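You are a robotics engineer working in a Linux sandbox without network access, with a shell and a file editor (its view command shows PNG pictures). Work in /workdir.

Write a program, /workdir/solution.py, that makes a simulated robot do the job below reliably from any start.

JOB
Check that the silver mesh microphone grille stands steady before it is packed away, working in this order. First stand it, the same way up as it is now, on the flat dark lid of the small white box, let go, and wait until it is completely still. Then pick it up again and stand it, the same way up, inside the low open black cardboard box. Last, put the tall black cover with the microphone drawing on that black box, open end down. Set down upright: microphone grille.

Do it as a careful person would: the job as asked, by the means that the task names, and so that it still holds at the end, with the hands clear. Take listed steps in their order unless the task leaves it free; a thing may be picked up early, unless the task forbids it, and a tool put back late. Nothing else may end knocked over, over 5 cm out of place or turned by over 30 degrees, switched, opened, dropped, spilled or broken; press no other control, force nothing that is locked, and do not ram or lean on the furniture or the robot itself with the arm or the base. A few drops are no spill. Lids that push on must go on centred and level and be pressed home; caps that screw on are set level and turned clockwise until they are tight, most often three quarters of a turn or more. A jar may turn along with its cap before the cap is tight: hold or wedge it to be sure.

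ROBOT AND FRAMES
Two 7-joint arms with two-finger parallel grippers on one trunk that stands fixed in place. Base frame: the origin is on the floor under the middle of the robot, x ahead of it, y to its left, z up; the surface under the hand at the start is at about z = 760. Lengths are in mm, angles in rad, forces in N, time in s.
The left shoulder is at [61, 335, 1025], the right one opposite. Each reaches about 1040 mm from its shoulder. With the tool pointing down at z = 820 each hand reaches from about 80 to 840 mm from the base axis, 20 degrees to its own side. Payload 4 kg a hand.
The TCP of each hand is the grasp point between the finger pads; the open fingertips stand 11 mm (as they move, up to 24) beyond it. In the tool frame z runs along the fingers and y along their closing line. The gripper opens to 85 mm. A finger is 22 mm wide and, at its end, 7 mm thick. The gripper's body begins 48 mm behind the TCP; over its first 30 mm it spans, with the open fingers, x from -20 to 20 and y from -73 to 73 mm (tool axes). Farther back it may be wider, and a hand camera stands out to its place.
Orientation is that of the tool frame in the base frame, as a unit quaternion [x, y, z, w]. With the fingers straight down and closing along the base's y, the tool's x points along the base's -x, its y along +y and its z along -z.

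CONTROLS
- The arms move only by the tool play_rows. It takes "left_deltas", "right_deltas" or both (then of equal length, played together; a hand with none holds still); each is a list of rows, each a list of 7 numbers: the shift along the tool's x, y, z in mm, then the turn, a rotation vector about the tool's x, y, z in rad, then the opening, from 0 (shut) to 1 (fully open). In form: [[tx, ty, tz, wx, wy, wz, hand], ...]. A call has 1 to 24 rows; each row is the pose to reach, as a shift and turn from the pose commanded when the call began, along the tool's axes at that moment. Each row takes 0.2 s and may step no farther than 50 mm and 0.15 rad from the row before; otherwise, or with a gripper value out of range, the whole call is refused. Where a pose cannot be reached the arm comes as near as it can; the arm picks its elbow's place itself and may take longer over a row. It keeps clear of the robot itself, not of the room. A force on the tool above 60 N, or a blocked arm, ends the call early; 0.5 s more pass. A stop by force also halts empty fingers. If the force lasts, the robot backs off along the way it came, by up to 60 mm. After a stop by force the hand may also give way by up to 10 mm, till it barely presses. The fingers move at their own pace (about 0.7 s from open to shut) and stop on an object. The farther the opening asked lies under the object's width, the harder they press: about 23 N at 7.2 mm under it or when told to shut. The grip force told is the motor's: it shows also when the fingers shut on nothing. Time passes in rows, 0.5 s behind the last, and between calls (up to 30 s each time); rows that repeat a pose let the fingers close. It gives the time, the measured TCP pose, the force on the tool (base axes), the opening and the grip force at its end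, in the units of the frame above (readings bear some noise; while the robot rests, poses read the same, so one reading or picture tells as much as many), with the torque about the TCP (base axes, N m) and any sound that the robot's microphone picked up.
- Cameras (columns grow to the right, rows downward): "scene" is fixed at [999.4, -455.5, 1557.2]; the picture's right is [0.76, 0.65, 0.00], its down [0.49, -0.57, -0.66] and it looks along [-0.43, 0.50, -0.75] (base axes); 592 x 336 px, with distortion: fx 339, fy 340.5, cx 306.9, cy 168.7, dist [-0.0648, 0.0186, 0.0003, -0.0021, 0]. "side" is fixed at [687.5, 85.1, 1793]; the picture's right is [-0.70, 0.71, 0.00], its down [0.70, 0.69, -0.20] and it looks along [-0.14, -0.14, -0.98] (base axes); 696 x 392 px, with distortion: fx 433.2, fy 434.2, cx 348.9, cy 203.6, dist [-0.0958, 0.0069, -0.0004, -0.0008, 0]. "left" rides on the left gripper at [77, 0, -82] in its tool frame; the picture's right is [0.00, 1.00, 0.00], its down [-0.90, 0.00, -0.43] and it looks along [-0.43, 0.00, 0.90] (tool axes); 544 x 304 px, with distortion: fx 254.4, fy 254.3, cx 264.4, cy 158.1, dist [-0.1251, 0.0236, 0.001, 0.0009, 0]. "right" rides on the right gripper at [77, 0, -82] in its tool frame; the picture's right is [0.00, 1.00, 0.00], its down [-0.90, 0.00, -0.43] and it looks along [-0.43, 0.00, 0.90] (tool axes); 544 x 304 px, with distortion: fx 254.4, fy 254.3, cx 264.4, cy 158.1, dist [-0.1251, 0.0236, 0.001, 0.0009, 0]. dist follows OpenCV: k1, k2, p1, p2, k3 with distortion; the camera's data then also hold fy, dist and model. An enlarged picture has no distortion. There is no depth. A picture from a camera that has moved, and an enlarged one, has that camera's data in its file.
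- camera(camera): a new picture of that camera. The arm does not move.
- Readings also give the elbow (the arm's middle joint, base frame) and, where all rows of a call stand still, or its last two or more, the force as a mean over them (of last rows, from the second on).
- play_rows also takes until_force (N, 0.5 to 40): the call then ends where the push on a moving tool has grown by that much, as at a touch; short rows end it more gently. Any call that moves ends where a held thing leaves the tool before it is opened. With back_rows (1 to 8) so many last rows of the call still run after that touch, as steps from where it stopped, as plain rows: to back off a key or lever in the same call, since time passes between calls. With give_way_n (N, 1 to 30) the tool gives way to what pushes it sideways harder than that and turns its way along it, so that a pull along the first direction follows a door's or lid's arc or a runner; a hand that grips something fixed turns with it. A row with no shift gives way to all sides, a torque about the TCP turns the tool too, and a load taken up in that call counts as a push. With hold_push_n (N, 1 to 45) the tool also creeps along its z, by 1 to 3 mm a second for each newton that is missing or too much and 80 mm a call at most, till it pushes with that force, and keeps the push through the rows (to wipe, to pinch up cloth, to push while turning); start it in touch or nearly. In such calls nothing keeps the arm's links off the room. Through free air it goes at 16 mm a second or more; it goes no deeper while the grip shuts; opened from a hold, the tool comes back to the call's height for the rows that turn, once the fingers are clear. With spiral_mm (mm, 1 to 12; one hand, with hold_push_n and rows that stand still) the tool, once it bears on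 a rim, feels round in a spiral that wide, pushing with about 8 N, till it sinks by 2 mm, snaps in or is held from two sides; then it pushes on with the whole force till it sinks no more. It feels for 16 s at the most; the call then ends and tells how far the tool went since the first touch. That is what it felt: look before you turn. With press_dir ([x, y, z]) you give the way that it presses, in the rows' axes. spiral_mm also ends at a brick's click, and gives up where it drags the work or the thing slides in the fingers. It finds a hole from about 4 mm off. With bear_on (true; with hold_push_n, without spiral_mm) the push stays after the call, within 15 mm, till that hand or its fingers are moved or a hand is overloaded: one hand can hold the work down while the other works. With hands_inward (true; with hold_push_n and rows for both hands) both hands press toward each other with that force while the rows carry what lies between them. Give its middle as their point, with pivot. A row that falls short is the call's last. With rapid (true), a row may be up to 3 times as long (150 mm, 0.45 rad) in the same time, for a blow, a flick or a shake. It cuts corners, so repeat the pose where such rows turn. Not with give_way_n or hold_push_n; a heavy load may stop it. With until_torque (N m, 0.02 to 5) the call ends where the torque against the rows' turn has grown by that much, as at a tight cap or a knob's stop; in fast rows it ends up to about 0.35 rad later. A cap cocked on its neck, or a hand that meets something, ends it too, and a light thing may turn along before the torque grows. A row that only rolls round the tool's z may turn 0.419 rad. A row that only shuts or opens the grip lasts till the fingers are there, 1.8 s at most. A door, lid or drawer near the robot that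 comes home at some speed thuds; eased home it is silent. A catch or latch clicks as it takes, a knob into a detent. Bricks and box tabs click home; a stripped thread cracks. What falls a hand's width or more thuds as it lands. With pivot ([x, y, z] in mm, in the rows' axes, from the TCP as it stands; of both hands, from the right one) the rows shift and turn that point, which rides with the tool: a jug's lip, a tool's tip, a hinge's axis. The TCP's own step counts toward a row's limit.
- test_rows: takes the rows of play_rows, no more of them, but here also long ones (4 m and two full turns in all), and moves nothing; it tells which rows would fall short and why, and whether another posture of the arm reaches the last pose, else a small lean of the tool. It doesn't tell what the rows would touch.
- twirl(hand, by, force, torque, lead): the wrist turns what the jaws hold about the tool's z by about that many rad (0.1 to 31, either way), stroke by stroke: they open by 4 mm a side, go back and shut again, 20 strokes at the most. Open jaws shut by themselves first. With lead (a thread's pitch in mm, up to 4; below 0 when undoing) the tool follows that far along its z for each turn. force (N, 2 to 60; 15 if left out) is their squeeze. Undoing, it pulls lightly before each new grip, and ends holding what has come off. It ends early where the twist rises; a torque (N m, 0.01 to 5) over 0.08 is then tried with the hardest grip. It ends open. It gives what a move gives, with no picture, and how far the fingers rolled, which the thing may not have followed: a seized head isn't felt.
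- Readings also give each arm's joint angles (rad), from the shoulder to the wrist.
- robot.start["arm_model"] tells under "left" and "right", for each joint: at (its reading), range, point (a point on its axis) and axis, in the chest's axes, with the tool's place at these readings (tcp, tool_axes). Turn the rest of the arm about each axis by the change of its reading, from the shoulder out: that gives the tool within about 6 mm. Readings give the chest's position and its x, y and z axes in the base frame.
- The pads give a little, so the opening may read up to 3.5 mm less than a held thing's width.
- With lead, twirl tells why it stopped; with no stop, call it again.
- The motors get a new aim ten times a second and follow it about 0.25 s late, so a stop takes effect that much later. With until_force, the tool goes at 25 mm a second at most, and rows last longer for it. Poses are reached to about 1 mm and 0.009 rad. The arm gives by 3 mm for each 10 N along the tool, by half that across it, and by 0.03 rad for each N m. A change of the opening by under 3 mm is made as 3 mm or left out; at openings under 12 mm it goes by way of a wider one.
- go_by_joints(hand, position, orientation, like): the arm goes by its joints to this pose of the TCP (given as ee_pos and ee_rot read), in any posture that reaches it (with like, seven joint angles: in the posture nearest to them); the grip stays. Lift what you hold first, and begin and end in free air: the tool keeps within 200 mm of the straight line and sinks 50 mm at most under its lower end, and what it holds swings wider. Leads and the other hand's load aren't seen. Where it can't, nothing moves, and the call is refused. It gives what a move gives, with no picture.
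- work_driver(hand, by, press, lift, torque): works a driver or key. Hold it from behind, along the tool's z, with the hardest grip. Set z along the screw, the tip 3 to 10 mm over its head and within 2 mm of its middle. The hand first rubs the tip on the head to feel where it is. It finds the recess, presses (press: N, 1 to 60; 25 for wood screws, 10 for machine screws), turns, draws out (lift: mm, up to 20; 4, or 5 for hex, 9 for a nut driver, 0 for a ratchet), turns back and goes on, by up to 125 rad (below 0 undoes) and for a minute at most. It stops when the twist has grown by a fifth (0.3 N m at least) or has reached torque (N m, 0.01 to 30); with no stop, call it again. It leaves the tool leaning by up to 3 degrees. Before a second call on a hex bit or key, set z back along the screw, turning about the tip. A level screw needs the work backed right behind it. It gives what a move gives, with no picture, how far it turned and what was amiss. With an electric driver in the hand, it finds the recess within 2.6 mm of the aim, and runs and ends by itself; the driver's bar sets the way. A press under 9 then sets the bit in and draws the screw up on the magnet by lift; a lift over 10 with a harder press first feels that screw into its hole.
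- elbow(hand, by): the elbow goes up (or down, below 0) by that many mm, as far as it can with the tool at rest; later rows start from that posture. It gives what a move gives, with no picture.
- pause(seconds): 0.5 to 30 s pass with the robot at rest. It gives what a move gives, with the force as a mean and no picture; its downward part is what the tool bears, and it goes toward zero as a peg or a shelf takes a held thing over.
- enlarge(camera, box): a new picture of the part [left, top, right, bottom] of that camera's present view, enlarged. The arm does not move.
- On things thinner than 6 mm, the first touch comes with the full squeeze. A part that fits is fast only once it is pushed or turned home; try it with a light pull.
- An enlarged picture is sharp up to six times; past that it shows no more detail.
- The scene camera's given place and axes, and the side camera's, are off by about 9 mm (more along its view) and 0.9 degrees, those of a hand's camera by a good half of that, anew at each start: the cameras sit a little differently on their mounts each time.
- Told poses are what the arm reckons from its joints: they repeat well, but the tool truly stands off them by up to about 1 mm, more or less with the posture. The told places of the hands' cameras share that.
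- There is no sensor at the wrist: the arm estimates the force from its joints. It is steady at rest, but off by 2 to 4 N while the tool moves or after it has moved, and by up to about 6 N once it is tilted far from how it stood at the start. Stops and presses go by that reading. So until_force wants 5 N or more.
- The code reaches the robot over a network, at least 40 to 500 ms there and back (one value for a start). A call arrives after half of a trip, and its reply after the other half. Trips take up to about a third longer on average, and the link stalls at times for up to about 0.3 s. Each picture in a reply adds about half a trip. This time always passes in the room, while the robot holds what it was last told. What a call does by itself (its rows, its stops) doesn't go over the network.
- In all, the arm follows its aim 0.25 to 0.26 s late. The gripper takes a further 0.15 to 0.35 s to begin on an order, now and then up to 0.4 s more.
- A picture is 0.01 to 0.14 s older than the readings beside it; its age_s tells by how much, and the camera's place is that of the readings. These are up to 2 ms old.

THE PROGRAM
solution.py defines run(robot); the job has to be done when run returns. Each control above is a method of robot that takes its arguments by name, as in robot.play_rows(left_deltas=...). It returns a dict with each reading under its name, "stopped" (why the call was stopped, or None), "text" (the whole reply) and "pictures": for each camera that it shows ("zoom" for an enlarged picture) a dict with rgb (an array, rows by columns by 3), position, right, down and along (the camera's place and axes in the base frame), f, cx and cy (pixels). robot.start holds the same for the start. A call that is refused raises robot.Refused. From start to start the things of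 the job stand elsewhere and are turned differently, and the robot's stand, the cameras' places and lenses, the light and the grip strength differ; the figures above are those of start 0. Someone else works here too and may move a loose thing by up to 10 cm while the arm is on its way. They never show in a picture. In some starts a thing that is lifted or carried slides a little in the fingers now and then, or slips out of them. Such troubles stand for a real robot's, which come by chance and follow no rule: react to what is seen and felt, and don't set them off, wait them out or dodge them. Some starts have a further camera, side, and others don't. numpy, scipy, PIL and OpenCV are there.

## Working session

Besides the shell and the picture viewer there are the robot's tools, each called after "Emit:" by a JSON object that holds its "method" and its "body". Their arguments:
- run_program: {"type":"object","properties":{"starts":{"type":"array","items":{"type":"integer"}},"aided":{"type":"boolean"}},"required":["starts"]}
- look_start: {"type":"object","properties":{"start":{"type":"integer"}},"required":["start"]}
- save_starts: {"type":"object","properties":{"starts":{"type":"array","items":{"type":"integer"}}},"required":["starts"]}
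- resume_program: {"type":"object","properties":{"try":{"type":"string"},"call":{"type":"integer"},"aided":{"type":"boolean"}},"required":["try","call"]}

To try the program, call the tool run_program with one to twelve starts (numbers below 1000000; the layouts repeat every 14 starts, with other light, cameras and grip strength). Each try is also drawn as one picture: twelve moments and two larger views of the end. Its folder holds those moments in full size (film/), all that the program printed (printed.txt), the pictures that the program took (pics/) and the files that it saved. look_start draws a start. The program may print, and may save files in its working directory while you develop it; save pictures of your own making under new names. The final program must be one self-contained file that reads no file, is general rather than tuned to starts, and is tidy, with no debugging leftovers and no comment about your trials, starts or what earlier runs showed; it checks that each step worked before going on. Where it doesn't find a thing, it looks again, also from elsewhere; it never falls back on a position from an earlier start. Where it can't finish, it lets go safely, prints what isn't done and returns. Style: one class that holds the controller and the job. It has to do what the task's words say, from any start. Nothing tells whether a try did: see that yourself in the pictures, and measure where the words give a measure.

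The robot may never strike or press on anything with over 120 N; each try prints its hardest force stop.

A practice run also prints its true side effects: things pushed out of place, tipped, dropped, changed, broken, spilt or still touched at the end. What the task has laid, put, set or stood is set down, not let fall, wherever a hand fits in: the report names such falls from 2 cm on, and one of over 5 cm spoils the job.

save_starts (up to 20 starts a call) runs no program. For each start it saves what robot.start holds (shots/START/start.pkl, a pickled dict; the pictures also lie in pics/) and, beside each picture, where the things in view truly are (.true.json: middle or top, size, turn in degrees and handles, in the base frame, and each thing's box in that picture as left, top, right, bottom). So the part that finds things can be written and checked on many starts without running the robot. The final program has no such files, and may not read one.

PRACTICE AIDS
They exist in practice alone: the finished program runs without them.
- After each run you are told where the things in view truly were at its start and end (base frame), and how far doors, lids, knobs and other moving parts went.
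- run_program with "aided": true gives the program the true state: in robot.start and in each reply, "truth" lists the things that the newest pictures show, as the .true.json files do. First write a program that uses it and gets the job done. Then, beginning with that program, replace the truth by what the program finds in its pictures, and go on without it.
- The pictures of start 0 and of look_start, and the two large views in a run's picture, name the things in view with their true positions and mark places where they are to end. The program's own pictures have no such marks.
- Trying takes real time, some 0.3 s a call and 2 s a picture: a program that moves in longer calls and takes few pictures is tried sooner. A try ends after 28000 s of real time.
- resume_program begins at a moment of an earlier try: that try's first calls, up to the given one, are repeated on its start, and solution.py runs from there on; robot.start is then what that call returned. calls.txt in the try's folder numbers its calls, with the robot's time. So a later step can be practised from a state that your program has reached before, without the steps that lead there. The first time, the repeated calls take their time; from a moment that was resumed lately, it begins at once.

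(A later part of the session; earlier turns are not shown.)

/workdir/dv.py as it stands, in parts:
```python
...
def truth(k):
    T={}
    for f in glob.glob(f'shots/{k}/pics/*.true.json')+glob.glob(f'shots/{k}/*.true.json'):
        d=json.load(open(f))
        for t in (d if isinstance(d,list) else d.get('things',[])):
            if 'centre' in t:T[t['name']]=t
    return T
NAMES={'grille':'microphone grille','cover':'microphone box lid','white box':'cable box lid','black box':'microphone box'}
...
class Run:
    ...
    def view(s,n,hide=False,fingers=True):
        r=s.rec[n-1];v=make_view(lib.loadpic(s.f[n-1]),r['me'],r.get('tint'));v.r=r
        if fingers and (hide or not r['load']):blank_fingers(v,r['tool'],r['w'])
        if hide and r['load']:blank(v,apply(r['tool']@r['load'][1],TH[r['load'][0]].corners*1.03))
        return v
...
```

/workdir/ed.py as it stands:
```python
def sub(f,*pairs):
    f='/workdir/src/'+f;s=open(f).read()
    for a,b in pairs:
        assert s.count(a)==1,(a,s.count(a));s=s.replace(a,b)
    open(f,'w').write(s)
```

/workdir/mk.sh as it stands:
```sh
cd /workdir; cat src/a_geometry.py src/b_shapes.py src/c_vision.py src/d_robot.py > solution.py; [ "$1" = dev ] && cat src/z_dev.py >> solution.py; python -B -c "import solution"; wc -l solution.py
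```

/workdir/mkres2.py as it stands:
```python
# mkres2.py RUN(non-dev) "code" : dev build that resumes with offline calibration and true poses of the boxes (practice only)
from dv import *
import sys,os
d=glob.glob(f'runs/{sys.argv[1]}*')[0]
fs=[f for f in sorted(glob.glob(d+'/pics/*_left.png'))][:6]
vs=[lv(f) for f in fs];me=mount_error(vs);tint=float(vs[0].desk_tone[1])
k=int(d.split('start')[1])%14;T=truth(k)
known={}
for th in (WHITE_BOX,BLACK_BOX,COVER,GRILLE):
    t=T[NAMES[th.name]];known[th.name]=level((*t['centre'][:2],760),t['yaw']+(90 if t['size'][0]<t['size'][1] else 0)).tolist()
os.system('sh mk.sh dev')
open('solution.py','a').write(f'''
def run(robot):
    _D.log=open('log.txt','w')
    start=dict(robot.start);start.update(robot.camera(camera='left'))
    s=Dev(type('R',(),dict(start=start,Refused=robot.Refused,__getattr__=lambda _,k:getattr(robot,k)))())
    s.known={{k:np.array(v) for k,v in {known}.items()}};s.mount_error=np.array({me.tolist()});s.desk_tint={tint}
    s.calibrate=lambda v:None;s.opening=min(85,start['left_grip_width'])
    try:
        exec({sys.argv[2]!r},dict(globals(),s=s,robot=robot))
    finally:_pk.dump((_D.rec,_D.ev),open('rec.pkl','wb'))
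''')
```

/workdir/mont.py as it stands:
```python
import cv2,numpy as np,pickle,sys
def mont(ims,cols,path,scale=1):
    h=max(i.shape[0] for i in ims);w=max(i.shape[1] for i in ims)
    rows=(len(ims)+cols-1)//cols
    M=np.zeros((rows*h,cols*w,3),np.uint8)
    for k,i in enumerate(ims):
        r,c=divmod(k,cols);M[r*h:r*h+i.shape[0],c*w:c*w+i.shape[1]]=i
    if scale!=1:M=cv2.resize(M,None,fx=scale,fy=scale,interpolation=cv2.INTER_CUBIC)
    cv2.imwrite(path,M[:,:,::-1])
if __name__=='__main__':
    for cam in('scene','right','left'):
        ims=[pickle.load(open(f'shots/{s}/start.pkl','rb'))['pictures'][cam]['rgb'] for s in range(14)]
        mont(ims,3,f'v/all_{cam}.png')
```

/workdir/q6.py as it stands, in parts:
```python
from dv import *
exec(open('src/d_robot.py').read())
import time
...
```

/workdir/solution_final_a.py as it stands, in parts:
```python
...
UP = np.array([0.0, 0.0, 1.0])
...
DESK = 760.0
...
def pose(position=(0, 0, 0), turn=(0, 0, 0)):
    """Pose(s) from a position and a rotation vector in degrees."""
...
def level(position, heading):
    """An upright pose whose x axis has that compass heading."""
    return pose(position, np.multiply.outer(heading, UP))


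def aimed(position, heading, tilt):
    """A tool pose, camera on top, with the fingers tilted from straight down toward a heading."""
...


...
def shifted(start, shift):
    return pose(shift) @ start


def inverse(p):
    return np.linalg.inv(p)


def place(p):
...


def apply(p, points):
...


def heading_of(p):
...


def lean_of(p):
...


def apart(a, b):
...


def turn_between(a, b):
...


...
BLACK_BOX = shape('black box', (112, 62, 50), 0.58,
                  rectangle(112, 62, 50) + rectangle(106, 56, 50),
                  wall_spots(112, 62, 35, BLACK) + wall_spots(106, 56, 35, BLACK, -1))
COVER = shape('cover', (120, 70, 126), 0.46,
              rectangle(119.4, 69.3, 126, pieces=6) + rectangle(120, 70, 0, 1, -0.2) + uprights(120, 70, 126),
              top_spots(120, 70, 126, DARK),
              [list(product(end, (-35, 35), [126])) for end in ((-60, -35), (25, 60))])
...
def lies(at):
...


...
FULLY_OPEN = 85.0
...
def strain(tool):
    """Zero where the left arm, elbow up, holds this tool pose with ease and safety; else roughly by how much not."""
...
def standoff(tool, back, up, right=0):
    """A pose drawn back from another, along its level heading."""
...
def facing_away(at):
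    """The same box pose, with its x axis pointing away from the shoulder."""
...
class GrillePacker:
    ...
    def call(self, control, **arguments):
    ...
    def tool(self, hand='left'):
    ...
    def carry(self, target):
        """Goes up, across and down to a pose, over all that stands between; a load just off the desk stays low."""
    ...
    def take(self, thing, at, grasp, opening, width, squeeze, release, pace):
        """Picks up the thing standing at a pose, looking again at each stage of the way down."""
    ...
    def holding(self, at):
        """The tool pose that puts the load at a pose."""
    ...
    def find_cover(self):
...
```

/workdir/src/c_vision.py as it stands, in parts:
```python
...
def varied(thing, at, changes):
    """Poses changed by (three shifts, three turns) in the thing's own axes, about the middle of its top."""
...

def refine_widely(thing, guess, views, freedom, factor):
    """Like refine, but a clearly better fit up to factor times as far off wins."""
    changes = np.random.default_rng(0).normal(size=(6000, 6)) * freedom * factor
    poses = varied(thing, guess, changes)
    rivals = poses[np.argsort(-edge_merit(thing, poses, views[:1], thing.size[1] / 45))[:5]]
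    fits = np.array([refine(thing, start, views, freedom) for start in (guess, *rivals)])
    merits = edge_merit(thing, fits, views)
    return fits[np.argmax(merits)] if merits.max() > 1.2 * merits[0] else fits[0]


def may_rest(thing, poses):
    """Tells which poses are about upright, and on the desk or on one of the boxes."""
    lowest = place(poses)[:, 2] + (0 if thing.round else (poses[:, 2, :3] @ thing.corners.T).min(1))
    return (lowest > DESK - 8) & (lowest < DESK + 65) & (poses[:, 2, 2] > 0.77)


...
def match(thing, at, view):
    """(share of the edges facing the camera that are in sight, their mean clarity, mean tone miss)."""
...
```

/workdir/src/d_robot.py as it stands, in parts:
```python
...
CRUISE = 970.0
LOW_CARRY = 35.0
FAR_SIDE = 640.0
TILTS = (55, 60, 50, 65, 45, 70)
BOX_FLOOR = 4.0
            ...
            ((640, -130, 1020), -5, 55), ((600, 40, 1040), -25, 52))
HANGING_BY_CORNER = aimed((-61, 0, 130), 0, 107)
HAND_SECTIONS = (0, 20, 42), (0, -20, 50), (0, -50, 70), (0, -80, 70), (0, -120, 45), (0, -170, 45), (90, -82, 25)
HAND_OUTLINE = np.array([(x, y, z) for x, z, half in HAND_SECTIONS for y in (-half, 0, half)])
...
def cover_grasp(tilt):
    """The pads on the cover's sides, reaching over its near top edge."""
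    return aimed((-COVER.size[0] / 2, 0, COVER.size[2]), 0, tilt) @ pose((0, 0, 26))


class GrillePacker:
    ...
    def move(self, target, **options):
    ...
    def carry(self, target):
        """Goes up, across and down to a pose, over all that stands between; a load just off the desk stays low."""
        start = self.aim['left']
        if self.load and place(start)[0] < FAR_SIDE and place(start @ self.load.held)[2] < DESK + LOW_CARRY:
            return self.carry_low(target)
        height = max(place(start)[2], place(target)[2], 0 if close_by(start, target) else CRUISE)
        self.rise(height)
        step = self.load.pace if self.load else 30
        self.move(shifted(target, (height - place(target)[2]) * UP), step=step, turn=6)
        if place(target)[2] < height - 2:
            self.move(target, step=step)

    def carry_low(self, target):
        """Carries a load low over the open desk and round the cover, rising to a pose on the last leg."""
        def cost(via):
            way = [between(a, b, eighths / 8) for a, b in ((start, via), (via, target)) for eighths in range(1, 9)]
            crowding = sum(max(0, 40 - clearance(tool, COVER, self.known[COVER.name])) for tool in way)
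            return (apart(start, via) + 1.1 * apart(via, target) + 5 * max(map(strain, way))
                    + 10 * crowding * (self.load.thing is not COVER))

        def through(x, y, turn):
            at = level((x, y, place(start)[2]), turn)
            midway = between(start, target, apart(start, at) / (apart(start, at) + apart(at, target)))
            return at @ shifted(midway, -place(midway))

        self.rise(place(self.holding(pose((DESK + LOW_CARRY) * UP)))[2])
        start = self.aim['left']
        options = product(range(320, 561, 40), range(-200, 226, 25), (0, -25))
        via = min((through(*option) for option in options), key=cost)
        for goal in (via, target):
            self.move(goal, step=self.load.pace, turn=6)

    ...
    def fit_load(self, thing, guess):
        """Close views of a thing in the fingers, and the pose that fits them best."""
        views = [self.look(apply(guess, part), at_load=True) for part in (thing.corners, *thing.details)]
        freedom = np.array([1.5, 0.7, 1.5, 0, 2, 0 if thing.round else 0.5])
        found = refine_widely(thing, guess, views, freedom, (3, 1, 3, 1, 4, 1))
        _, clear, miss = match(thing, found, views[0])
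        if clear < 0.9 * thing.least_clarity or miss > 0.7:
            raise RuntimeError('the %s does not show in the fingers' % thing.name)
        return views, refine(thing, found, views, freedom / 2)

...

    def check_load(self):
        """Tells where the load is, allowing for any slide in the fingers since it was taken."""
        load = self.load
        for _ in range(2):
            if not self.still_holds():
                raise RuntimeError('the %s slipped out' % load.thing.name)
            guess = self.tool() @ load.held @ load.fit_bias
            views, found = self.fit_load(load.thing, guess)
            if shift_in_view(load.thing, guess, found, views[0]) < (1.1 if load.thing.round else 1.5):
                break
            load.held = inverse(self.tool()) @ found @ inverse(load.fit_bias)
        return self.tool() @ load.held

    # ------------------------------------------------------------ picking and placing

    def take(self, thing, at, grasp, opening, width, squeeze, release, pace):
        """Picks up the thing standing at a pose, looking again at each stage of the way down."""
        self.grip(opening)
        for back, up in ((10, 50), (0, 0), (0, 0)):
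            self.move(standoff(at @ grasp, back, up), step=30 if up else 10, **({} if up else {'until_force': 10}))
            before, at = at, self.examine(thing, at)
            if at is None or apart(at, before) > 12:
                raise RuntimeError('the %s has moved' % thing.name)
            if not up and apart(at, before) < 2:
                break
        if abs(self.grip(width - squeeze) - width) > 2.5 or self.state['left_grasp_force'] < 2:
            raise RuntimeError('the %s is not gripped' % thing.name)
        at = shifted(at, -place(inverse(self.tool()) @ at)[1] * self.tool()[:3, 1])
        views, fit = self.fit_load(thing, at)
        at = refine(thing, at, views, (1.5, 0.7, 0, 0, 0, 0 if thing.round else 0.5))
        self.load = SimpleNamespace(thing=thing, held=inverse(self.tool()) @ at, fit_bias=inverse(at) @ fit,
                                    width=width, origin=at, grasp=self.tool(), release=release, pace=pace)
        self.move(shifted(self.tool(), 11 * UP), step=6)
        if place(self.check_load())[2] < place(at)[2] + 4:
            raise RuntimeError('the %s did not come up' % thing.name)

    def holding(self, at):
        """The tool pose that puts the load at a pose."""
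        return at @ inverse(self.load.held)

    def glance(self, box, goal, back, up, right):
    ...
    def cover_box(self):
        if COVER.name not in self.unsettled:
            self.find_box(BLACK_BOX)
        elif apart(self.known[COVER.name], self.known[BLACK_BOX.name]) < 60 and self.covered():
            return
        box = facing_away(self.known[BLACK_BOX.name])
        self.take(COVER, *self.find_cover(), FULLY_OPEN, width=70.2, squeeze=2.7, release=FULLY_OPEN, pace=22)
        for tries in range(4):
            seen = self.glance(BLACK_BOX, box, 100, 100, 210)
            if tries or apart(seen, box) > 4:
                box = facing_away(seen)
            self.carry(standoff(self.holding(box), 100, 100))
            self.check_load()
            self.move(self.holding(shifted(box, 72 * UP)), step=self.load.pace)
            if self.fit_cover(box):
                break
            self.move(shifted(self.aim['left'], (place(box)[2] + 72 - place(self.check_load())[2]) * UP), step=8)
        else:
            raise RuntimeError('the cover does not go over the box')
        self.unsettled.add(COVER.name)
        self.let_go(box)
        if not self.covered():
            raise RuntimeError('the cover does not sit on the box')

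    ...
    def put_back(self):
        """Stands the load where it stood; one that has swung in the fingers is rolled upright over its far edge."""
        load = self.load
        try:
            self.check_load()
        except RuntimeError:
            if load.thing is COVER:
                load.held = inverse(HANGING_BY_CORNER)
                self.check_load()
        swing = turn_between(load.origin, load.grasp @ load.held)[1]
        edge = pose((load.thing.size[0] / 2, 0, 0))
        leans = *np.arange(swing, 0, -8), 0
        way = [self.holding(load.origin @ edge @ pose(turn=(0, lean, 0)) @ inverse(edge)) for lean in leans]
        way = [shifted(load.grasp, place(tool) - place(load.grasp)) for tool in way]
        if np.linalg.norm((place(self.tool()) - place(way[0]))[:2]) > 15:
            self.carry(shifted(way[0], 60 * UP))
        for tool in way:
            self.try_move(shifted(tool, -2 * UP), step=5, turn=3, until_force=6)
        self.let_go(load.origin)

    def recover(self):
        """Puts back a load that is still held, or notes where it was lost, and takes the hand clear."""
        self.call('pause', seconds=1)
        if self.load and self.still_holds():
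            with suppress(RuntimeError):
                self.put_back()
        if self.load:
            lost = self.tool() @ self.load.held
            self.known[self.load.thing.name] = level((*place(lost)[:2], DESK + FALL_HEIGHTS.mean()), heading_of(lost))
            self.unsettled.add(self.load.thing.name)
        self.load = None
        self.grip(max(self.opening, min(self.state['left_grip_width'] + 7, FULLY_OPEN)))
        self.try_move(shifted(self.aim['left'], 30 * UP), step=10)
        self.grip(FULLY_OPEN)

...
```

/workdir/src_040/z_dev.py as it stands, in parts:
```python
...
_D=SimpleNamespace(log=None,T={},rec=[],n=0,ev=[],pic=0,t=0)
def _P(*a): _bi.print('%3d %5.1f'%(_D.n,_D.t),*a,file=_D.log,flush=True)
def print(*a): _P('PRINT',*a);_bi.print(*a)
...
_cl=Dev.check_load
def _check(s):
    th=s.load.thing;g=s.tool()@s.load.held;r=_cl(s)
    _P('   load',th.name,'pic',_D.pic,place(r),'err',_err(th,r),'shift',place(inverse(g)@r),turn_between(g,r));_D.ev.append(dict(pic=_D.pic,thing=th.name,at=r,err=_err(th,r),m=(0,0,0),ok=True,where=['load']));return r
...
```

```bash
cd /workdir && cut -c1-190 runs/044_start2081/log.txt | tail -62
```

```text
  1 166.6 play [800.6  42.5 970.3] az -21 t 55 F [-2.1, -1.3, -0.9] w 85.1 0.1 q [ 0.3  0.8 -0.1  1.4 -0.9 -0.   0.9] el 1332  
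  2 168.3 play [640.5 106.8 990. ] az -22 t 55 F [-1.2, -1.0, -2.2] w 85.1 0.1 q [-0.1  0.5 -0.6  2.  -0.6 -0.4  0.8] el 1398  
  3 173.5 go_b [500.8 -82.5 990.6] az -118 t 55 F [1.2, 1.4, 1.7] w 85.1 0.0 q [-0.2  1.2 -1.3  1.2  0.2  1.1  1.4] el 1190  
  5 173.5    see cover pic 2 [ 473.  -133.9  760. ] err [-0.   1.1  0.   0.4  0.   0. ] m 1.00 0.72 0.00
  6 175.3 play [501.  -82.6 990.6] az -118 t 55 F [1.2, 1.4, 1.7] w 85.1 0.2 q [-0.2  1.2 -1.3  1.2  0.2  1.1  1.4] el 1190  
  7 176.5 play [494.9 -91.5 921.3] az -118 t 55 F [0.4, 1.5, 2.0] w 85.1 0.1 q [-0.1  1.3 -1.2  1.3  0.2  1.   1.4] el 1155  
  8 176.5    see cover pic 3 [ 473.6 -133.   760. ] err [0.6 2.  0.  0.1 0.  0. ] m 1.00 0.68 0.00
  9 179.6 play [490.9 -98.8 871.1] az -118 t 55 F [-0.1, 1.6, 2.1] w 85.1 0.0 q [-0.1  1.3 -1.2  1.3  0.2  1.   1.5] el 1125  
 10 179.6    see cover pic 4 [ 473.5 -133.   760. ] err [ 0.5  2.   0.  -0.1  0.   0. ] m 0.83 0.68 0.01
 11 181.2 play [491.7 -99.6 871.7] az -118 t 55 F [0.1, 1.4, 2.5] w 69.9 7.6 q [-0.1  1.3 -1.2  1.3  0.2  1.   1.5] el 1125  
 15 183.9 play [ 492.4 -100.   883. ] az -118 t 55 F [-0.5, 1.8, 0.0] w 69.9 7.1 q [-0.1  1.3 -1.2  1.3  0.2  1.   1.4] el 1130  
 18 183.9    load cover pic 10 [ 474.3 -133.1  771.2] err [1.2 1.7 0.2 0.1 0.2 0. ] shift [0. 0. 0.] [0. 0. 0.]
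 19 187.0 play [492.4 -99.4 907.5] az -118 t 55 F [0.5, 2.6, 2.6] w 70.5 8.5 q [-0.1  1.3 -1.2  1.3  0.2  1.   1.4] el 1144  
 19 187.0 LEG 3 [492.1 -99.6 907. ] [ 520. -100.  907.] -117.87117066800396 -105.06908912143093
 20 188.3 play [501.5 -99.7 906.2] az -113 t 55 F [0.2, 1.7, 0.2] w 69.9 8.8 q [-0.2  1.3 -1.2  1.3  0.2  0.9  1.4] el 1150  
 21 188.3    T [491.0, -121.0, 837.0] 14
 22 190.1 play [ 510.9 -100.3  907.2] az -109 t 55 F [-0.4, 2.3, 0.1] w 69.9 9.2 q [-0.2  1.3 -1.2  1.4  0.2  0.8  1.3] el 1158  
 23 190.1    T [502.0, -122.0, 838.0] 15
 24 191.3 play [ 519.3 -100.1  907.3] az -105 t 55 F [-0.3, 1.7, -0.7] w 69.9 8.4 q [-0.2  1.2 -1.2  1.4  0.2  0.7  1.3] el 1166  
 25 191.3    T [512.0, -123.0, 838.0] 14
 25 191.3 LEG 14 [ 519.7 -100.   907.1] [ 679.6 -126.7  971.7] -105.08651219145256 -24.908552308432164
 26 192.4 play [ 531.  -101.6  911.8] az -99 t 55 F [-0.7, 1.8, -1.2] w 69.9 8.5 q [-0.2  1.2 -1.2  1.5  0.2  0.6  1.2] el 1180  
 27 192.4    T [528.0, -121.0, 840.0] 18
 28 193.4 play [ 542.6 -103.9  916.5] az -94 t 55 F [-0.3, 1.6, -1.5] w 69.9 8.9 q [-0.2  1.2 -1.2  1.5  0.2  0.5  1.2] el 1194  
 29 193.4    T [541.0, -124.0, 845.0] 18
 30 194.4 play [ 553.2 -106.3  921.7] az -88 t 55 F [-1.0, 1.6, -0.4] w 69.9 9.1 q [-0.2  1.1 -1.1  1.6  0.2  0.4  1.1] el 1212  
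 31 194.4    T [554.0, -126.0, 850.0] 18
 32 195.4 play [ 564.6 -108.6  925.3] az -82 t 55 F [-1.7, 1.3, -1.3] w 69.9 9.3 q [-0.2  1.1 -1.1  1.6  0.1  0.3  1. ] el 1232  
 33 195.4    T [567.0, -128.0, 854.0] 18
 34 196.5 play [ 578.1 -109.3  930. ] az -77 t 55 F [-1.2, 0.2, -0.8] w 69.9 8.9 q [-0.2  1.  -1.   1.6  0.1  0.2  1. ] el 1252  
 35 196.5    T [583.0, -129.0, 858.0] 17
 36 197.5 play [ 587.9 -111.6  934.4] az -71 t 55 F [-0.6, 0.8, -0.8] w 69.9 8.7 q [-0.1  1.  -0.9  1.7  0.1  0.1  0.9] el 1274  
 37 197.5    T [594.0, -131.0, 863.0] 18
 38 198.6 play [ 599.6 -113.1  939. ] az -65 t 55 F [-1.5, 0.5, -2.3] w 69.9 9.0 q [-0.1  0.9 -0.9  1.7  0.   0.   0.8] el 1291  
 39 198.6    T [607.0, -130.0, 863.0] 20
 40 199.6 play [ 611.5 -114.7  944.7] az -59 t 55 F [-0.1, 0.5, -1.7] w 69.9 8.8 q [ 0.   0.8 -0.8  1.7 -0.1 -0.1  0.7] el 1311  
 41 199.6    T [620.0, -131.0, 869.0] 20
 42 200.6 play [ 623.2 -117.1  948.6] az -53 t 55 F [-1.5, 1.2, -1.3] w 69.9 9.0 q [ 0.1  0.8 -0.7  1.7 -0.1 -0.1  0.7] el 1324  
 43 200.6    T [633.0, -133.0, 873.0] 20
 44 201.7 play [ 633.5 -118.7  953.7] az -48 t 55 F [-1.4, 0.2, -2.0] w 69.9 9.0 q [ 0.2  0.7 -0.5  1.7 -0.2 -0.2  0.6] el 1337  
 45 201.7    T [645.0, -134.0, 878.0] 20
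 46 202.7 play [ 645.1 -121.4  957.8] az -42 t 55 F [-1.4, 0.2, -2.1] w 69.9 9.2 q [ 0.4  0.7 -0.3  1.7 -0.4 -0.2  0.6] el 1348  
 47 202.7    T [658.0, -134.0, 882.0] 20
 48 203.8 play [ 656.9 -123.6  963.4] az -36 t 55 F [-1.2, 0.5, -1.5] w 69.9 9.0 q [ 0.6  0.7 -0.1  1.6 -0.5 -0.2  0.6] el 1351  
 49 203.8    T [669.0, -134.0, 882.0] 22
 50 205.1 play [ 667.9 -124.8  966.5] az -31 t 55 F [-1.4, 0.7, -3.0] w 69.9 8.9 q [ 0.8  0.7  0.1  1.6 -0.7 -0.1  0.5] el 1348  
 51 205.1    T [678.0, -132.0, 883.0] 25
 52 207.0 play [ 680.2 -126.1  971.2] az -25 t 55 F [-2.6, -0.1, -1.5] w 69.9 8.6 q [ 1.   0.7  0.4  1.5 -0.8 -0.   0.5] el 1334  
 53 207.0    T [691.0, -132.0, 888.0] 25
```

```bash
cd /workdir && cat sl.py | head -20; python - <<'EOF'
from dv import *
import re
for d in sorted(glob.glob('runs/0[1-4]*_start*')):
    n=int(d[5:8])
    if n not in(17,20,26,38,39,40):continue
    try:rec,ev=pickle.load(open(d+'/rec.pkl','rb'))
    except Exception as e:continue
    out=[];base=None;last=None
    for r in rec:
        if r['load'] and r['load'][0]=='cover' and 'microphone box lid' in r['T']:
            t=r['T']['microphone box lid'];c=place(inverse(r['tool'])@pose(t['centre']))
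            if base is None:base=c
            s=np.linalg.norm(c-base)
            if last is None or abs(s-last)>2.5:
                last=s
                if s>3:out.append('%.0f(t%d,x%.0f,z%.0f)'%(s,t['tilt'],r['tool'][0,3],r['tool'][2,3]))
        elif not r['load']:base=None;last=None
    if out:print(d[5:],' '.join(out))
EOF
```

```text
from dv import *
import sys
for d in sorted(glob.glob('/workdir/runs/'+sys.argv[1]+'*')):
    R=Run(d.split('/')[-1]);prev=None;out=[]
    for n,r in enumerate(R.rec,1):
        if not r['load']: prev=None;continue
        t=r['T'][NAMES[r['load'][0]]];c=apply(inverse(r['tool']),t['centre'])
        if prev is not None and (np.linalg.norm(c-prev[0])>2.2 or abs(t['tilt']-prev[1])>2):
            w=r['tool'][:3,:3]@(c-prev[0]);h=level((0,0,0),heading_of(r['tool']))[:3,:3].T@w
            out.append('%s%.0f@%d [%.0f %.0f %.0f] t%d'%(r['load'][0][0],r['w'],r['n'],*h,t['tilt']))
        prev=(c,t['tilt'])
    print(d.split('/')[-1],'; '.join(out))
017_start16 10(t7,x676,z972) 16(t5,x766,z977)
017_start17 6(t7,x843,z934) 10(t3,x863,z906)
017_start19 11(t6,x678,z972)
017_start23 13(t1,x861,z906) 16(t4,x677,z979)
020_start31 239(t0,x678,z971) 6(t4,x768,z971) 12(t7,x838,z935)
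026_start43 6(t8,x839,z934)
026_start46 73(t56,x729,z972)
038_start54 65(t49,x677,z972)
038_start59 5(t3,x765,z972)
040_start60 6(t5,x730,z971) 8(t2,x811,z972) 13(t6,x885,z937)
```

```bash
cd /workdir && cat > q9.py <<'EOF'
exec(''.join(open(f'/workdir/src/{n}.py').read() for n in('a_geometry','b_shapes','c_vision','d_robot')))
from dv import truth,NAMES
def g(t,cx):return aimed((-60,0,126),0,t)@pose((-cx,0,26))
for k in range(14):
    T=truth(k);P={}
    for th in(COVER,BLACK_BOX):
        t=T[NAMES[th.name]];P[th.name]=level((*t['centre'][:2],760),t['yaw']+90)
    box=facing_away(P['black box']);row=[]
    for tilt in(45,50,55,60,65,70):
        gr=g(tilt,16)
        row.append(min(strain(a@gr)+strain(standoff(a@gr,20,120))+strain(shifted(box@gr,70*UP)) for a in(P['cover'],P['cover']@level((0,0,0),180))))
    print(k,np.round(row))
EOF
python q9.py
cat > code2.txt <<'EOF'
import __main__
G=s.find_cover.__func__.__globals__
G['cover_grasp']=lambda tilt:aimed((-60,0,126),0,60)@pose((-16,0,26))
box=facing_away(s.known['black box'])
s.take(COVER,*s.find_cover(),FULLY_OPEN,width=70.2,squeeze=2.7,release=FULLY_OPEN,pace=22)
mv=s.move
def chk(target,**k):
    mv(target,**k)
    r=s.call('camera',camera='left');t=_D.T['microphone box lid'];_P('   T',t['centre'],t['tilt'],place(inverse(s.tool())@pose(t['centre'])))
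s.move=chk
chk(s.aim['left'])
try:
    chk(shifted(s.aim['left'],24*UP));s.carry(standoff(s.holding(box),100,100,210));s.carry(standoff(s.holding(box),100,100))
except RuntimeError as e:print(e)
EOF
python mkres2.py 042_start2081 "$(cat code2.txt)"
```

```text
0 [ 0.  0.  6. 17. 35. 50.]
1 [0. 0. 0. 0. 0. 0.]
2 [ 0.  0.  0. 10. 20. 35.]
3 [0. 0. 0. 0. 0. 0.]
4 [0. 0. 0. 0. 0. 0.]
5 [0. 0. 0. 0. 0. 0.]
6 [  5.  21.  48.  72.  92. 108.]
7 [ 0.  0.  0.  3. 23. 38.]
8 [0. 0. 0. 0. 0. 0.]
9 [0. 0. 0. 0. 0. 0.]
10 [0. 0. 0. 0. 0. 0.]
11 [0. 0. 0. 0. 0. 0.]
12 [ 0.  0.  0.  6. 13. 20.]
13 [0. 0. 0. 0. 0. 0.]
1212 solution.py
```

Emit:
{"method": "resume_program", "body": {"try": "042_start2081", "call": 108, "aided": true}}

```text
start 2081: the program ran to its end; ended at 199 s after 34 calls; force stops 0; side effects: mic box lid is still touched; picture: runs/045_start2081/film.png
truly, at the start (base frame, mm): microphone grille middle [411.0, 166.0, 787.0], turned 38.0 degrees; cable box lid middle [868.0, -88.0, 807.0], turned -112.0 degrees; microphone box top [893.0, 5.0, 764.0], turned -115.0 degrees; microphone box lid middle [473.0, -135.0, 823.0], turned 152.0 degrees; microphone box middle [893.0, 5.0, 785.0], turned -115.0 degrees; music keyboard cord middle [621.0, -87.0, 768.0]; top c piano key middle [662.0, 46.0, 783.0], turned to -0.0 degrees (shut 0.0, open 4.0); high b piano key middle [671.0, 63.0, 783.0], turned to -0.0 degrees (shut 0.0, open 4.0); high a piano key middle [681.0, 83.0, 783.0], turned to -0.0 degrees (shut 0.0, open 4.0); earphone case lid middle [430.0, 450.0, 779.0], turned to -0.0 degrees (shut 0.0, open 120.0); high g piano key middle [693.0, 100.0, 783.0], turned to -0.0 degrees (shut 0.0, open 4.0); high a sharp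 piano key middle [697.0, 58.0, 787.0], turned to -0.0 degrees (shut 0.0, open 4.0); sticky note middle [834.0, 301.0, 1002.0], turned -112.0 degrees
truly, at the end (base frame, mm): microphone grille middle [879.0, 12.0, 791.0], turned 86.0 degrees; cable box lid middle [868.0, -87.0, 807.0], turned -112.0 degrees; microphone box top [893.0, 5.0, 764.0], turned -115.0 degrees; microphone box lid middle [800.0, 48.0, 914.0], turned -115.0 degrees; microphone box middle [893.0, 5.0, 785.0], turned -115.0 degrees; high f sharp piano key middle [722.0, 91.0, 787.0], turned to -0.0 degrees (shut 0.0, open 4.0); high g sharp piano key middle [710.0, 75.0, 787.0], turned to -0.0 degrees (shut 0.0, open 4.0); high d sharp piano key middle [746.0, 124.0, 787.0], turned to -0.0 degrees (shut 0.0, open 4.0); high a sharp piano key middle [697.0, 58.0, 787.0], turned to -0.0 degrees (shut 0.0, open 4.0); high c sharp piano key middle [758.0, 141.0, 787.0], turned to -0.0 degrees (shut 0.0, open 4.0); remote mute button middle [947.0, 70.0, 921.0], slid to -0.0 (shut 0.0, open 1.0); high f piano key middle [709.0, 114.0, 783.0], turned to -0.0 degrees (shut 0.0, open 4.0); high e piano key middle [720.0, 129.0, 783.0], turned to -0.0 degrees (shut 0.0, open 4.0); high g piano key middle [693.0, 100.0, 783.0], turned to -0.0 degrees (shut 0.0, open 4.0); wooden palm rest middle [773.0, 31.0, 770.0], turned -124.0 degrees; remote control middle [949.0, 74.0, 915.0], turned -116.0 degrees
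truly, parts that move: top c piano key turns from 0 (shut) to 4 (open) degrees: -0 at the start, -0 to -0 on the way, -0 at the end; high b piano key turns from 0 (shut) to 4 (open) degrees: -0 at the start, -0 to -0 on the way, -0 at the end; high a piano key turns from 0 (shut) to 4 (open) degrees: -0 at the start, -0 to -0 on the way, -0 at the end; earphone case lid turns from 0 (shut) to 120 (open) degrees: -0 at the start, -0 to -0 on the way, -0 at the end; high g piano key turns from 0 (shut) to 4 (open) degrees: -0 at the start, -0 to -0 on the way, -0 at the end; high a sharp piano key turns from 0 (shut) to 4 (open) degrees: -0 at the start, -0 to -0 on the way, -0 at the end; remote mute button slides from 0 (shut) to 1 (open) mm: -0 at the start, -0 to -0 on the way, -0 at the end; rack power switch turns from -11 (shut) to 11 (open) degrees: 11 at the start, 11 to 11 on the way, 11 at the end
```

```bash
cd /workdir && cut -c1-150 runs/045_start2081/log.txt | tail -24
```

```text
  4 174.0 play [504.5 -77.2 979.1] az -119 t 60 F [0.5, 3.1, 2.0] w 85.1 0.0 q [-0.2  1.2 -1.2  1.2  0.   1.1  1.5] el 1179  
  6 174.0    see cover pic 2 [ 473.1 -133.9  760. ] err [0.1 1.1 0.  0.1 0.  0. ] m 1.00 0.72 0.00
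  7 175.6 play [504.3 -77.3 979.4] az -119 t 60 F [0.5, 3.0, 1.9] w 85.1 0.2 q [-0.2  1.2 -1.2  1.2  0.   1.1  1.5] el 1180  
  8 176.8 play [499.4 -84.6 908.9] az -119 t 60 F [-0.3, 1.9, 1.4] w 85.1 0.1 q [-0.2  1.3 -1.2  1.3  0.1  1.   1.6] el 1139  
  9 176.8    see cover pic 3 [ 473.1 -134.1  760. ] err [0.1 0.9 0.  0.  0.  0. ] m 1.00 0.67 0.03
 10 179.9 play [494.1 -93.7 859.4] az -118 t 60 F [0.2, 2.6, 1.6] w 85.1 0.0 q [-0.1  1.4 -1.2  1.3  0.1  0.9  1.6] el 1110  
 11 179.9    see cover pic 4 [ 473.1 -133.5  760. ] err [0.1 1.5 0.  0.1 0.  0. ] m 0.83 0.68 0.03
 12 181.5 play [494.3 -93.7 859.6] az -118 t 60 F [0.5, 2.7, 2.2] w 69.9 7.4 q [-0.1  1.4 -1.2  1.3  0.1  0.9  1.6] el 1110  
 16 183.9 play [493.9 -93.5 870.8] az -118 t 60 F [-0.5, 2.1, -0.1] w 69.9 7.0 q [-0.1  1.4 -1.2  1.3  0.1  1.   1.6] el 1119  
 19 183.9    load cover pic 10 [ 472.8 -132.3  771.1] err [ 0.8  2.5  0.1 -0.3  0.1  0. ] shift [-0.  0. -0.] [0. 0. 0.]
 20 186.1 play [494.  -93.6 870.7] az -118 t 60 F [-0.4, 2.1, -0.1] w 69.9 7.1 q [-0.1  1.4 -1.2  1.3  0.1  1.   1.6] el 1118  
 21 186.1    T [472.0, -135.0, 834.0] 0 [-7.9  0.1 59. ]
 22 187.2 play [495.2 -93.  894.9] az -118 t 60 F [0.0, 2.0, 0.8] w 69.9 6.9 q [-0.2  1.3 -1.2  1.3  0.1  1.   1.6] el 1134  
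 23 187.2    T [473.0, -135.0, 858.0] 0 [-7.7  0.1 59.7]
 24 188.4 play [494.7 -93.3 969.9] az -118 t 59 F [0.2, 2.5, -0.2] w 69.9 7.2 q [-0.2  1.2 -1.2  1.2  0.   1.1  1.5] el 1180  
 25 192.4 play [ 673.7 -125.3  969.9] az -25 t 59 F [-2.0, -0.1, -2.9] w 69.9 6.7 q [ 0.5  0.8 -0.3  1.6 -1.  -0.5  1. ] el 1334  
 26 192.4    T [714.0, -144.0, 928.0] 5 [-13.5  -0.1  59.6]
 27 193.4 play [ 673.8 -125.4  960.1] az -25 t 60 F [-1.4, -0.3, -3.0] w 69.9 7.0 q [ 0.5  0.8 -0.4  1.6 -1.  -0.5  1. ] el 1328  
 28 193.4    T [714.0, -144.0, 918.0] 5 [-13.9  -0.2  59.5]
 29 194.5 play [ 672.8 -125.3  969.5] az -25 t 59 F [-1.2, 0.2, -2.3] w 69.9 7.1 q [ 0.5  0.8 -0.3  1.6 -1.  -0.5  1. ] el 1334  
 30 197.1 play [762.1  65.6 970.7] az -25 t 60 F [-0.9, -1.2, -2.5] w 69.9 6.9 q [-0.   0.8 -0.5  1.7 -0.5 -0.3  0.8] el 1333  
 31 197.1    T [800.0, 48.0, 925.0] 9 [-18.3   0.   59.2]
 32 198.3 play [761.3  65.9 959.4] az -26 t 60 F [-1.7, -0.3, -2.3] w 69.9 7.0 q [-0.   0.8 -0.6  1.7 -0.5 -0.4  0.8] el 1325  
 33 198.3    T [800.0, 48.0, 914.0] 8 [-18.    0.3  59.6]
```

```bash
cd /workdir && cp -r src src_042 && cat > ch1.py <<'EOF'
from ed import sub
sub('c_vision.py',
('''def refine_widely(thing, guess, views, freedom, factor):
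    """Like refine, but a clearly better fit up to factor times as far off wins."""
    changes = np.random.default_rng(0).normal(size=(6000, 6)) * freedom * factor
    poses = varied(thing, guess, changes)
''','''def refine_widely(thing, guess, views, freedom, factor, *further):
    """Like refine, but a clearly better fit up to factor times as far off, or among further poses, wins."""
    changes = np.random.default_rng(0).normal(size=(6000, 6)) * freedom * factor
    poses = np.concatenate([varied(thing, guess, changes), *further])
'''),
('''def may_rest(''','''def sagged(at, tool):
    """Poses that a load may come to by sinking and swinging forward in the fingers."""
    changes = np.random.default_rng(0).uniform((-20, 0, -44, 0, 0, 0), (12, 0, 0, 0, 60, 0), (8000, 6))
    pads = level(place(tool), heading_of(tool))
    return pads @ pose(changes[:, :3], changes[:, 3:]) @ inverse(pads) @ at


def may_rest('''))
sub('d_robot.py',
('''HANGING_BY_CORNER = aimed((-61, 0, 130), 0, 107)
''',''),
('''LOW_CARRY = 35.0
''','''LOW_CARRY = 35.0
MOST_SLIDE = 12.0
'''),
('''    """The pads on the cover's sides, reaching over its near top edge."""
    return aimed((-COVER.size[0] / 2, 0, COVER.size[2]), 0, tilt) @ pose((0, 0, 26))
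''','''    """The pads on the cover's sides at its near end, as far down as leaves its whole top in the camera's sight."""
    return aimed((-COVER.size[0] / 2, 0, COVER.size[2]), 0, tilt) @ pose((43 - tilt, 0, 26))
'''),
('''        start = self.aim['left']
        options = product(range(320, 561, 40), range(-200, 226, 25), (0, -25))
        via = min((through(*option) for option in options), key=cost)
        for goal in (via, target):
            self.move(goal, step=self.load.pace, turn=6)
''','''        self.check_grip()
        start = self.aim['left']
        options = product(range(320, 561, 40), range(-200, 226, 25), (0, -25))
        self.move(min((through(*option) for option in options), key=cost), step=self.load.pace, turn=6)
        self.check_grip()
        self.move(target, step=self.load.pace, turn=6)
'''),
('''        found = refine_widely(thing, guess, views, freedom, (3, 1, 3, 1, 4, 1))
''','''        further = [sagged(guess, self.tool())] if self.load and thing is COVER else []
        found = refine_widely(thing, guess, views, freedom, (3, 1, 3, 1, 4, 1), *further)
'''),
('''        return self.tool() @ load.held

''','''        return self.tool() @ load.held

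    def check_grip(self):
        """A load that has slid far in the fingers is to be stood on the desk under it and taken anew."""
        load, at = self.load, self.check_load()
        middle, edge = pose(load.thing.size[2] / 2 * UP), pose((load.thing.size[0] / 2, 0, 0))
        if apart(load.grasp @ load.held @ middle, load.origin @ middle) > MOST_SLIDE:
            load.grasp, load.origin = self.tool(), level((*place(at @ edge)[:2], DESK), heading_of(at)) @ inverse(edge)
            self.unsettled.add(load.thing.name)
            raise RuntimeError('the %s has slid far in the fingers' % load.thing.name)

'''),
('''        try:
            self.check_load()
        except RuntimeError:
            if load.thing is COVER:
                load.held = inverse(HANGING_BY_CORNER)
                self.check_load()
''','''        with suppress(RuntimeError):
            self.check_load()
'''),
('''            self.carry(standoff(self.holding(box), 100, 100))
''','''            self.move(standoff(self.holding(box), 100, 100), step=self.load.pace)
'''),
)
EOF
python ch1.py && sh mk.sh dev && cat > h11.py <<'EOF'
# offline: in-hand cover fit with sagged candidates, from the nominal held pose
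from dv import *
import sys
from multiprocessing import Pool
def job(d):
    try:R=Run(d)
    except Exception:return []
    out=[];first=None
    for n,r in enumerate(R.rec,1):
        if not(r['load'] and r['load'][0]=='cover'):first=None;continue
        if first is None:first=r['load'][1]
        if not R.f[n-1].endswith('left.png') or n+2>len(R.f) or not R.f[n].endswith('zoom.png') or not R.f[n+1].endswith('zoom.png'):continue
        t=r['T']['microphone box lid'];g=r['tool']@first
        vs=[R.view(n)];fr=np.array([1.5,.7,1.5,0,2,.5]);t0=time.time()
        f=refine_widely(COVER,g,vs,fr,(3,1,3,1,4,1),sagged(g,r['tool']));dt=time.time()-t0
        f0=refine_widely(COVER,g,vs,fr,(3,1,3,1,4,1))
        e=lambda f:np.linalg.norm(apply(f,63*UP)-t['centre'])
        out.append((d,n,e(g),t['tilt'],e(f0),e(f),lean_of(f),match(COVER,f,vs[0])[1],dt))
    return out
ds=[d[5:] for d in sorted(glob.glob('runs/0[234]*_start*')) if int(d[5:8]) in(26,38,40)]
with Pool(4) as p:res=[o for x in p.map(job,ds) for o in x]
print(len(res),'views; time',np.mean([r[-1] for r in res]))
for r in res:
    if r[2]>6 or r[5]>6:print('%s %d slid %.0f tilt %d old %.1f new %.1f lean %.0f clear %.2f'%r[:-1])
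EOF
nproc; OMP_NUM_THREADS=1 timeout 550 python h11.py
```

```text
1226 solution.py
2
201 views; time 0.7216915621686337
026_start43 83 slid 6 tilt 8 old 1.7 new 1.7 lean 7 clear 0.66
026_start46 63 slid 73 tilt 56 old 55.4 new 2.3 lean 56 clear 0.75
026_start46 66 slid 73 tilt 56 old 56.9 new 2.3 lean 56 clear 0.74
038_start54 77 slid 63 tilt 49 old 39.4 new 3.1 lean 49 clear 0.77
038_start54 80 slid 63 tilt 49 old 46.1 new 2.5 lean 49 clear 0.78
038_start54 83 slid 63 tilt 49 old 40.1 new 2.5 lean 49 clear 0.78
038_start54 86 slid 63 tilt 49 old 40.0 new 2.5 lean 49 clear 0.77
040_start60 75 slid 8 tilt 2 old 2.4 new 2.4 lean 2 clear 0.69
040_start60 78 slid 8 tilt 2 old 3.3 new 3.3 lean 3 clear 0.68
040_start60 81 slid 12 tilt 6 old 2.0 new 2.0 lean 7 clear 0.65
040_start60 84 slid 12 tilt 6 old 1.5 new 1.5 lean 7 clear 0.65
040_start60 87 slid 12 tilt 1 old 1.7 new 1.8 lean 1 clear 0.69
040_start60 90 slid 12 tilt 0 old 2.8 new 2.8 lean 0 clear 0.73
```

```bash
cd /workdir && cat > ch2.py <<'EOF'
from ed import sub
s=open('src/d_robot.py').read()
a=s.index('    def check_grip(self):');b=s.index('    # ------------------------------------------------------------ picking and placing')
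open('src/d_robot.py','w').write(s[:a]+s[b:])
sub('d_robot.py',
('''MOST_SLIDE = 12.0
''','''MOST_SLIDE, MOST_SLIDE_AT_OUTSET = 42.0, 22.0
'''),
('''        if self.load and place(start)[0] < FAR_SIDE and place(start @ self.load.held)[2] < DESK + LOW_CARRY:
''','''        if self.load and self.load_is_low():
'''),
('''    def carry_low(self, target):
''','''    def load_is_low(self):
        return place(self.tool())[0] < FAR_SIDE and place(self.tool() @ self.load.held)[2] < DESK + LOW_CARRY + 10

    def carry_low(self, target):
'''),
('''        self.check_grip()
        start''','''        self.check_load(MOST_SLIDE_AT_OUTSET)
        start'''),
('''        self.check_grip()
        self.move(target''','''        self.check_load(MOST_SLIDE_AT_OUTSET)
        self.move(target'''),
('''    def check_load(self):
        """Tells where the load is, allowing for any slide in the fingers since it was taken."""
''','''    def check_load(self, most_slide=MOST_SLIDE):
        """Tells where the load is, allowing for its foot to have slid so far in the fingers since it was taken."""
'''),
('''@ inverse(load.fit_bias)
        return self.tool() @ load.held
''','''@ inverse(load.fit_bias)
        if apart(load.grasp @ load.held, load.origin) > most_slide:
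            raise RuntimeError('the %s has slid far in the fingers' % load.thing.name)
        return self.tool() @ load.held
'''),
('''        """Stands the load where it stood; one that has swung in the fingers is rolled upright over its far edge."""
        load = self.load
        with suppress(RuntimeError):
            self.check_load()
        swing = turn_between(load.origin, load.grasp @ load.held)[1]
        edge = pose((load.thing.size[0] / 2, 0, 0))
''','''        """Stands a low load on the spot, any other where it stood; if it has swung, it is rolled upright."""
        load = self.load
        with suppress(RuntimeError):
            self.check_load()
        at, edge = self.tool() @ load.held, pose((load.thing.size[0] / 2, 0, 0))
        if self.load_is_low() and not lies(at):
            load.grasp, load.origin = self.tool(), level((*place(at @ edge)[:2], DESK), heading_of(at)) @ inverse(edge)
            self.unsettled.add(load.thing.name)
        swing = turn_between(load.origin, load.grasp @ load.held)[1]
'''),
)
sub('z_dev.py',("def _check(s):","def _check(s,*a):"),("r=_cl(s)","r=_cl(s,*a)"))
EOF
python ch2.py && awk 'length>120 {print FILENAME": "FNR": "length}' src/[a-d]_*.py; python mkres2.py 042_start4083 "s.attempt(s.cover_box);s.withdraw()"; sed -n '/def put_back/,/def attempt/p' src/d_robot.py
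```

```text
1225 solution.py
    def put_back(self):
        """Stands a low load on the spot, any other where it stood; if it has swung, it is rolled upright."""
        load = self.load
        with suppress(RuntimeError):
            self.check_load()
        at, edge = self.tool() @ load.held, pose((load.thing.size[0] / 2, 0, 0))
        if self.load_is_low() and not lies(at):
            load.grasp, load.origin = self.tool(), level((*place(at @ edge)[:2], DESK), heading_of(at)) @ inverse(edge)
            self.unsettled.add(load.thing.name)
        swing = turn_between(load.origin, load.grasp @ load.held)[1]
        leans = *np.arange(swing, 0, -8), 0
        way = [self.holding(load.origin @ edge @ pose(turn=(0, lean, 0)) @ inverse(edge)) for lean in leans]
        way = [shifted(load.grasp, place(tool) - place(load.grasp)) for tool in way]
        if np.linalg.norm((place(self.tool()) - place(way[0]))[:2]) > 15:
            self.carry(shifted(way[0], 60 * UP))
        for tool in way:
            self.try_move(shifted(tool, -2 * UP), step=5, turn=3, until_force=6)
        self.let_go(load.origin)

    def recover(self):
        """Puts back a load that is still held, or notes where it was lost, and takes the hand clear."""
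        self.call('pause', seconds=1)
        if self.load and self.still_holds():
            with suppress(RuntimeError):
                self.put_back()
        if self.load:
            lost = self.tool() @ self.load.held
            self.known[self.load.thing.name] = level((*place(lost)[:2], DESK + FALL_HEIGHTS.mean()), heading_of(lost))
            self.unsettled.add(self.load.thing.name)
        self.load = None
        self.grip(max(self.opening, min(self.state['left_grip_width'] + 7, FULLY_OPEN)))
        self.try_move(shifted(self.aim['left'], 30 * UP), step=10)
        self.grip(FULLY_OPEN)

    def attempt(self, step):
```

Emit:
{"method": "resume_program", "body": {"try": "042_start4083", "call": 102, "aided": true}}

```text
start 4083: the program ran to its end; ended at 557 s after 261 calls; force stops 0; side effects: none; picture: runs/046_start4083/film.png
truly, at the start (base frame, mm): microphone grille middle [411.0, 166.0, 787.0], turned 38.0 degrees; cable box lid middle [868.0, -88.0, 807.0], turned -112.0 degrees; microphone box top [893.0, 5.0, 764.0], turned -115.0 degrees; microphone box lid middle [473.0, -135.0, 823.0], turned 152.0 degrees; microphone box middle [893.0, 5.0, 785.0], turned -115.0 degrees; music keyboard cord middle [621.0, -87.0, 768.0]; earphone case lid middle [430.0, 450.0, 779.0], turned to -0.0 degrees (shut 0.0, open 120.0); top c piano key middle [662.0, 46.0, 783.0], turned to -0.0 degrees (shut 0.0, open 4.0); high b piano key middle [671.0, 63.0, 783.0], turned to -0.0 degrees (shut 0.0, open 4.0); high a piano key middle [681.0, 83.0, 783.0], turned to -0.0 degrees (shut 0.0, open 4.0); high g piano key middle [693.0, 100.0, 783.0], turned to -0.0 degrees (shut 0.0, open 4.0); earphone case middle [430.0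, 450.0, 766.0], turned -90.0 degrees; high f piano key middle [709.0, 114.0, 783.0], turned to -0.0 degrees (shut 0.0, open 4.0); high a sharp piano key middle [697.0, 58.0, 787.0], turned to -0.0 degrees (shut 0.0, open 4.0); mouse pad middle [653.0, 334.0, 761.0], turned -118.0 degrees; high e piano key middle [720.0, 129.0, 783.0], turned to -0.0 degrees (shut 0.0, open 4.0)
truly, at the end (base frame, mm): microphone grille middle [880.0, 12.0, 791.0], turned 87.0 degrees; cable box lid middle [868.0, -88.0, 807.0], turned -112.0 degrees; microphone box top [893.0, 5.0, 764.0], turned -115.0 degrees; microphone box lid middle [641.0, -152.0, 810.0], turned -12.0 degrees; microphone box middle [893.0, 5.0, 785.0], turned -115.0 degrees; music keyboard cord middle [622.0, -84.0, 769.0]; top c piano key middle [662.0, 46.0, 783.0], turned to -0.0 degrees (shut 0.0, open 4.0); high a sharp piano key middle [697.0, 58.0, 787.0], turned to -0.0 degrees (shut 0.0, open 4.0); high b piano key middle [671.0, 63.0, 783.0], turned to -0.0 degrees (shut 0.0, open 4.0); cable box middle [868.0, -88.0, 783.0], turned -112.0 degrees; high g sharp piano key middle [710.0, 75.0, 787.0], turned to -0.0 degrees (shut 0.0, open 4.0); wooden palm rest middle [773.0, 31.0, 770.0], turned -124.0 degrees; high a piano key middle [681.0, 83.0, 783.0], turned to -0.0 degrees (shut 0.0, open 4.0); high f sharp piano key middle [722.0, 91.0, 787.0], turned to -0.0 degrees (shut 0.0, open 4.0); high g piano key middle [693.0, 100.0, 783.0], turned to -0.0 degrees (shut 0.0, open 4.0); high f piano key middle [709.0, 114.0, 783.0], turned to -0.0 degrees (shut 0.0, open 4.0)
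truly, parts that move: earphone case lid turns from 0 (shut) to 120 (open) degrees: -0 at the start, -0 to -0 on the way, -0 at the end; top c piano key turns from 0 (shut) to 4 (open) degrees: -0 at the start, -0 to -0 on the way, -0 at the end; high b piano key turns from 0 (shut) to 4 (open) degrees: -0 at the start, -0 to -0 on the way, -0 at the end; high a piano key turns from 0 (shut) to 4 (open) degrees: -0 at the start, -0 to -0 on the way, -0 at the end; high g piano key turns from 0 (shut) to 4 (open) degrees: -0 at the start, -0 to -0 on the way, -0 at the end; high f piano key turns from 0 (shut) to 4 (open) degrees: -0 at the start, -0 to -0 on the way, -0 at the end; high a sharp piano key turns from 0 (shut) to 4 (open) degrees: -0 at the start, -0 to -0 on the way, -0 at the end; high e piano key turns from 0 (shut) to 4 (open) degrees: -0 at the start, -0 to -0 on the way, -0 at the end
Setback: the hand did not get through: stopped in row 13 (left hand): the held thing left the tool; the commanded pose is now the measured one
Setback: the cover was not found
Setback: the cover was not found
```

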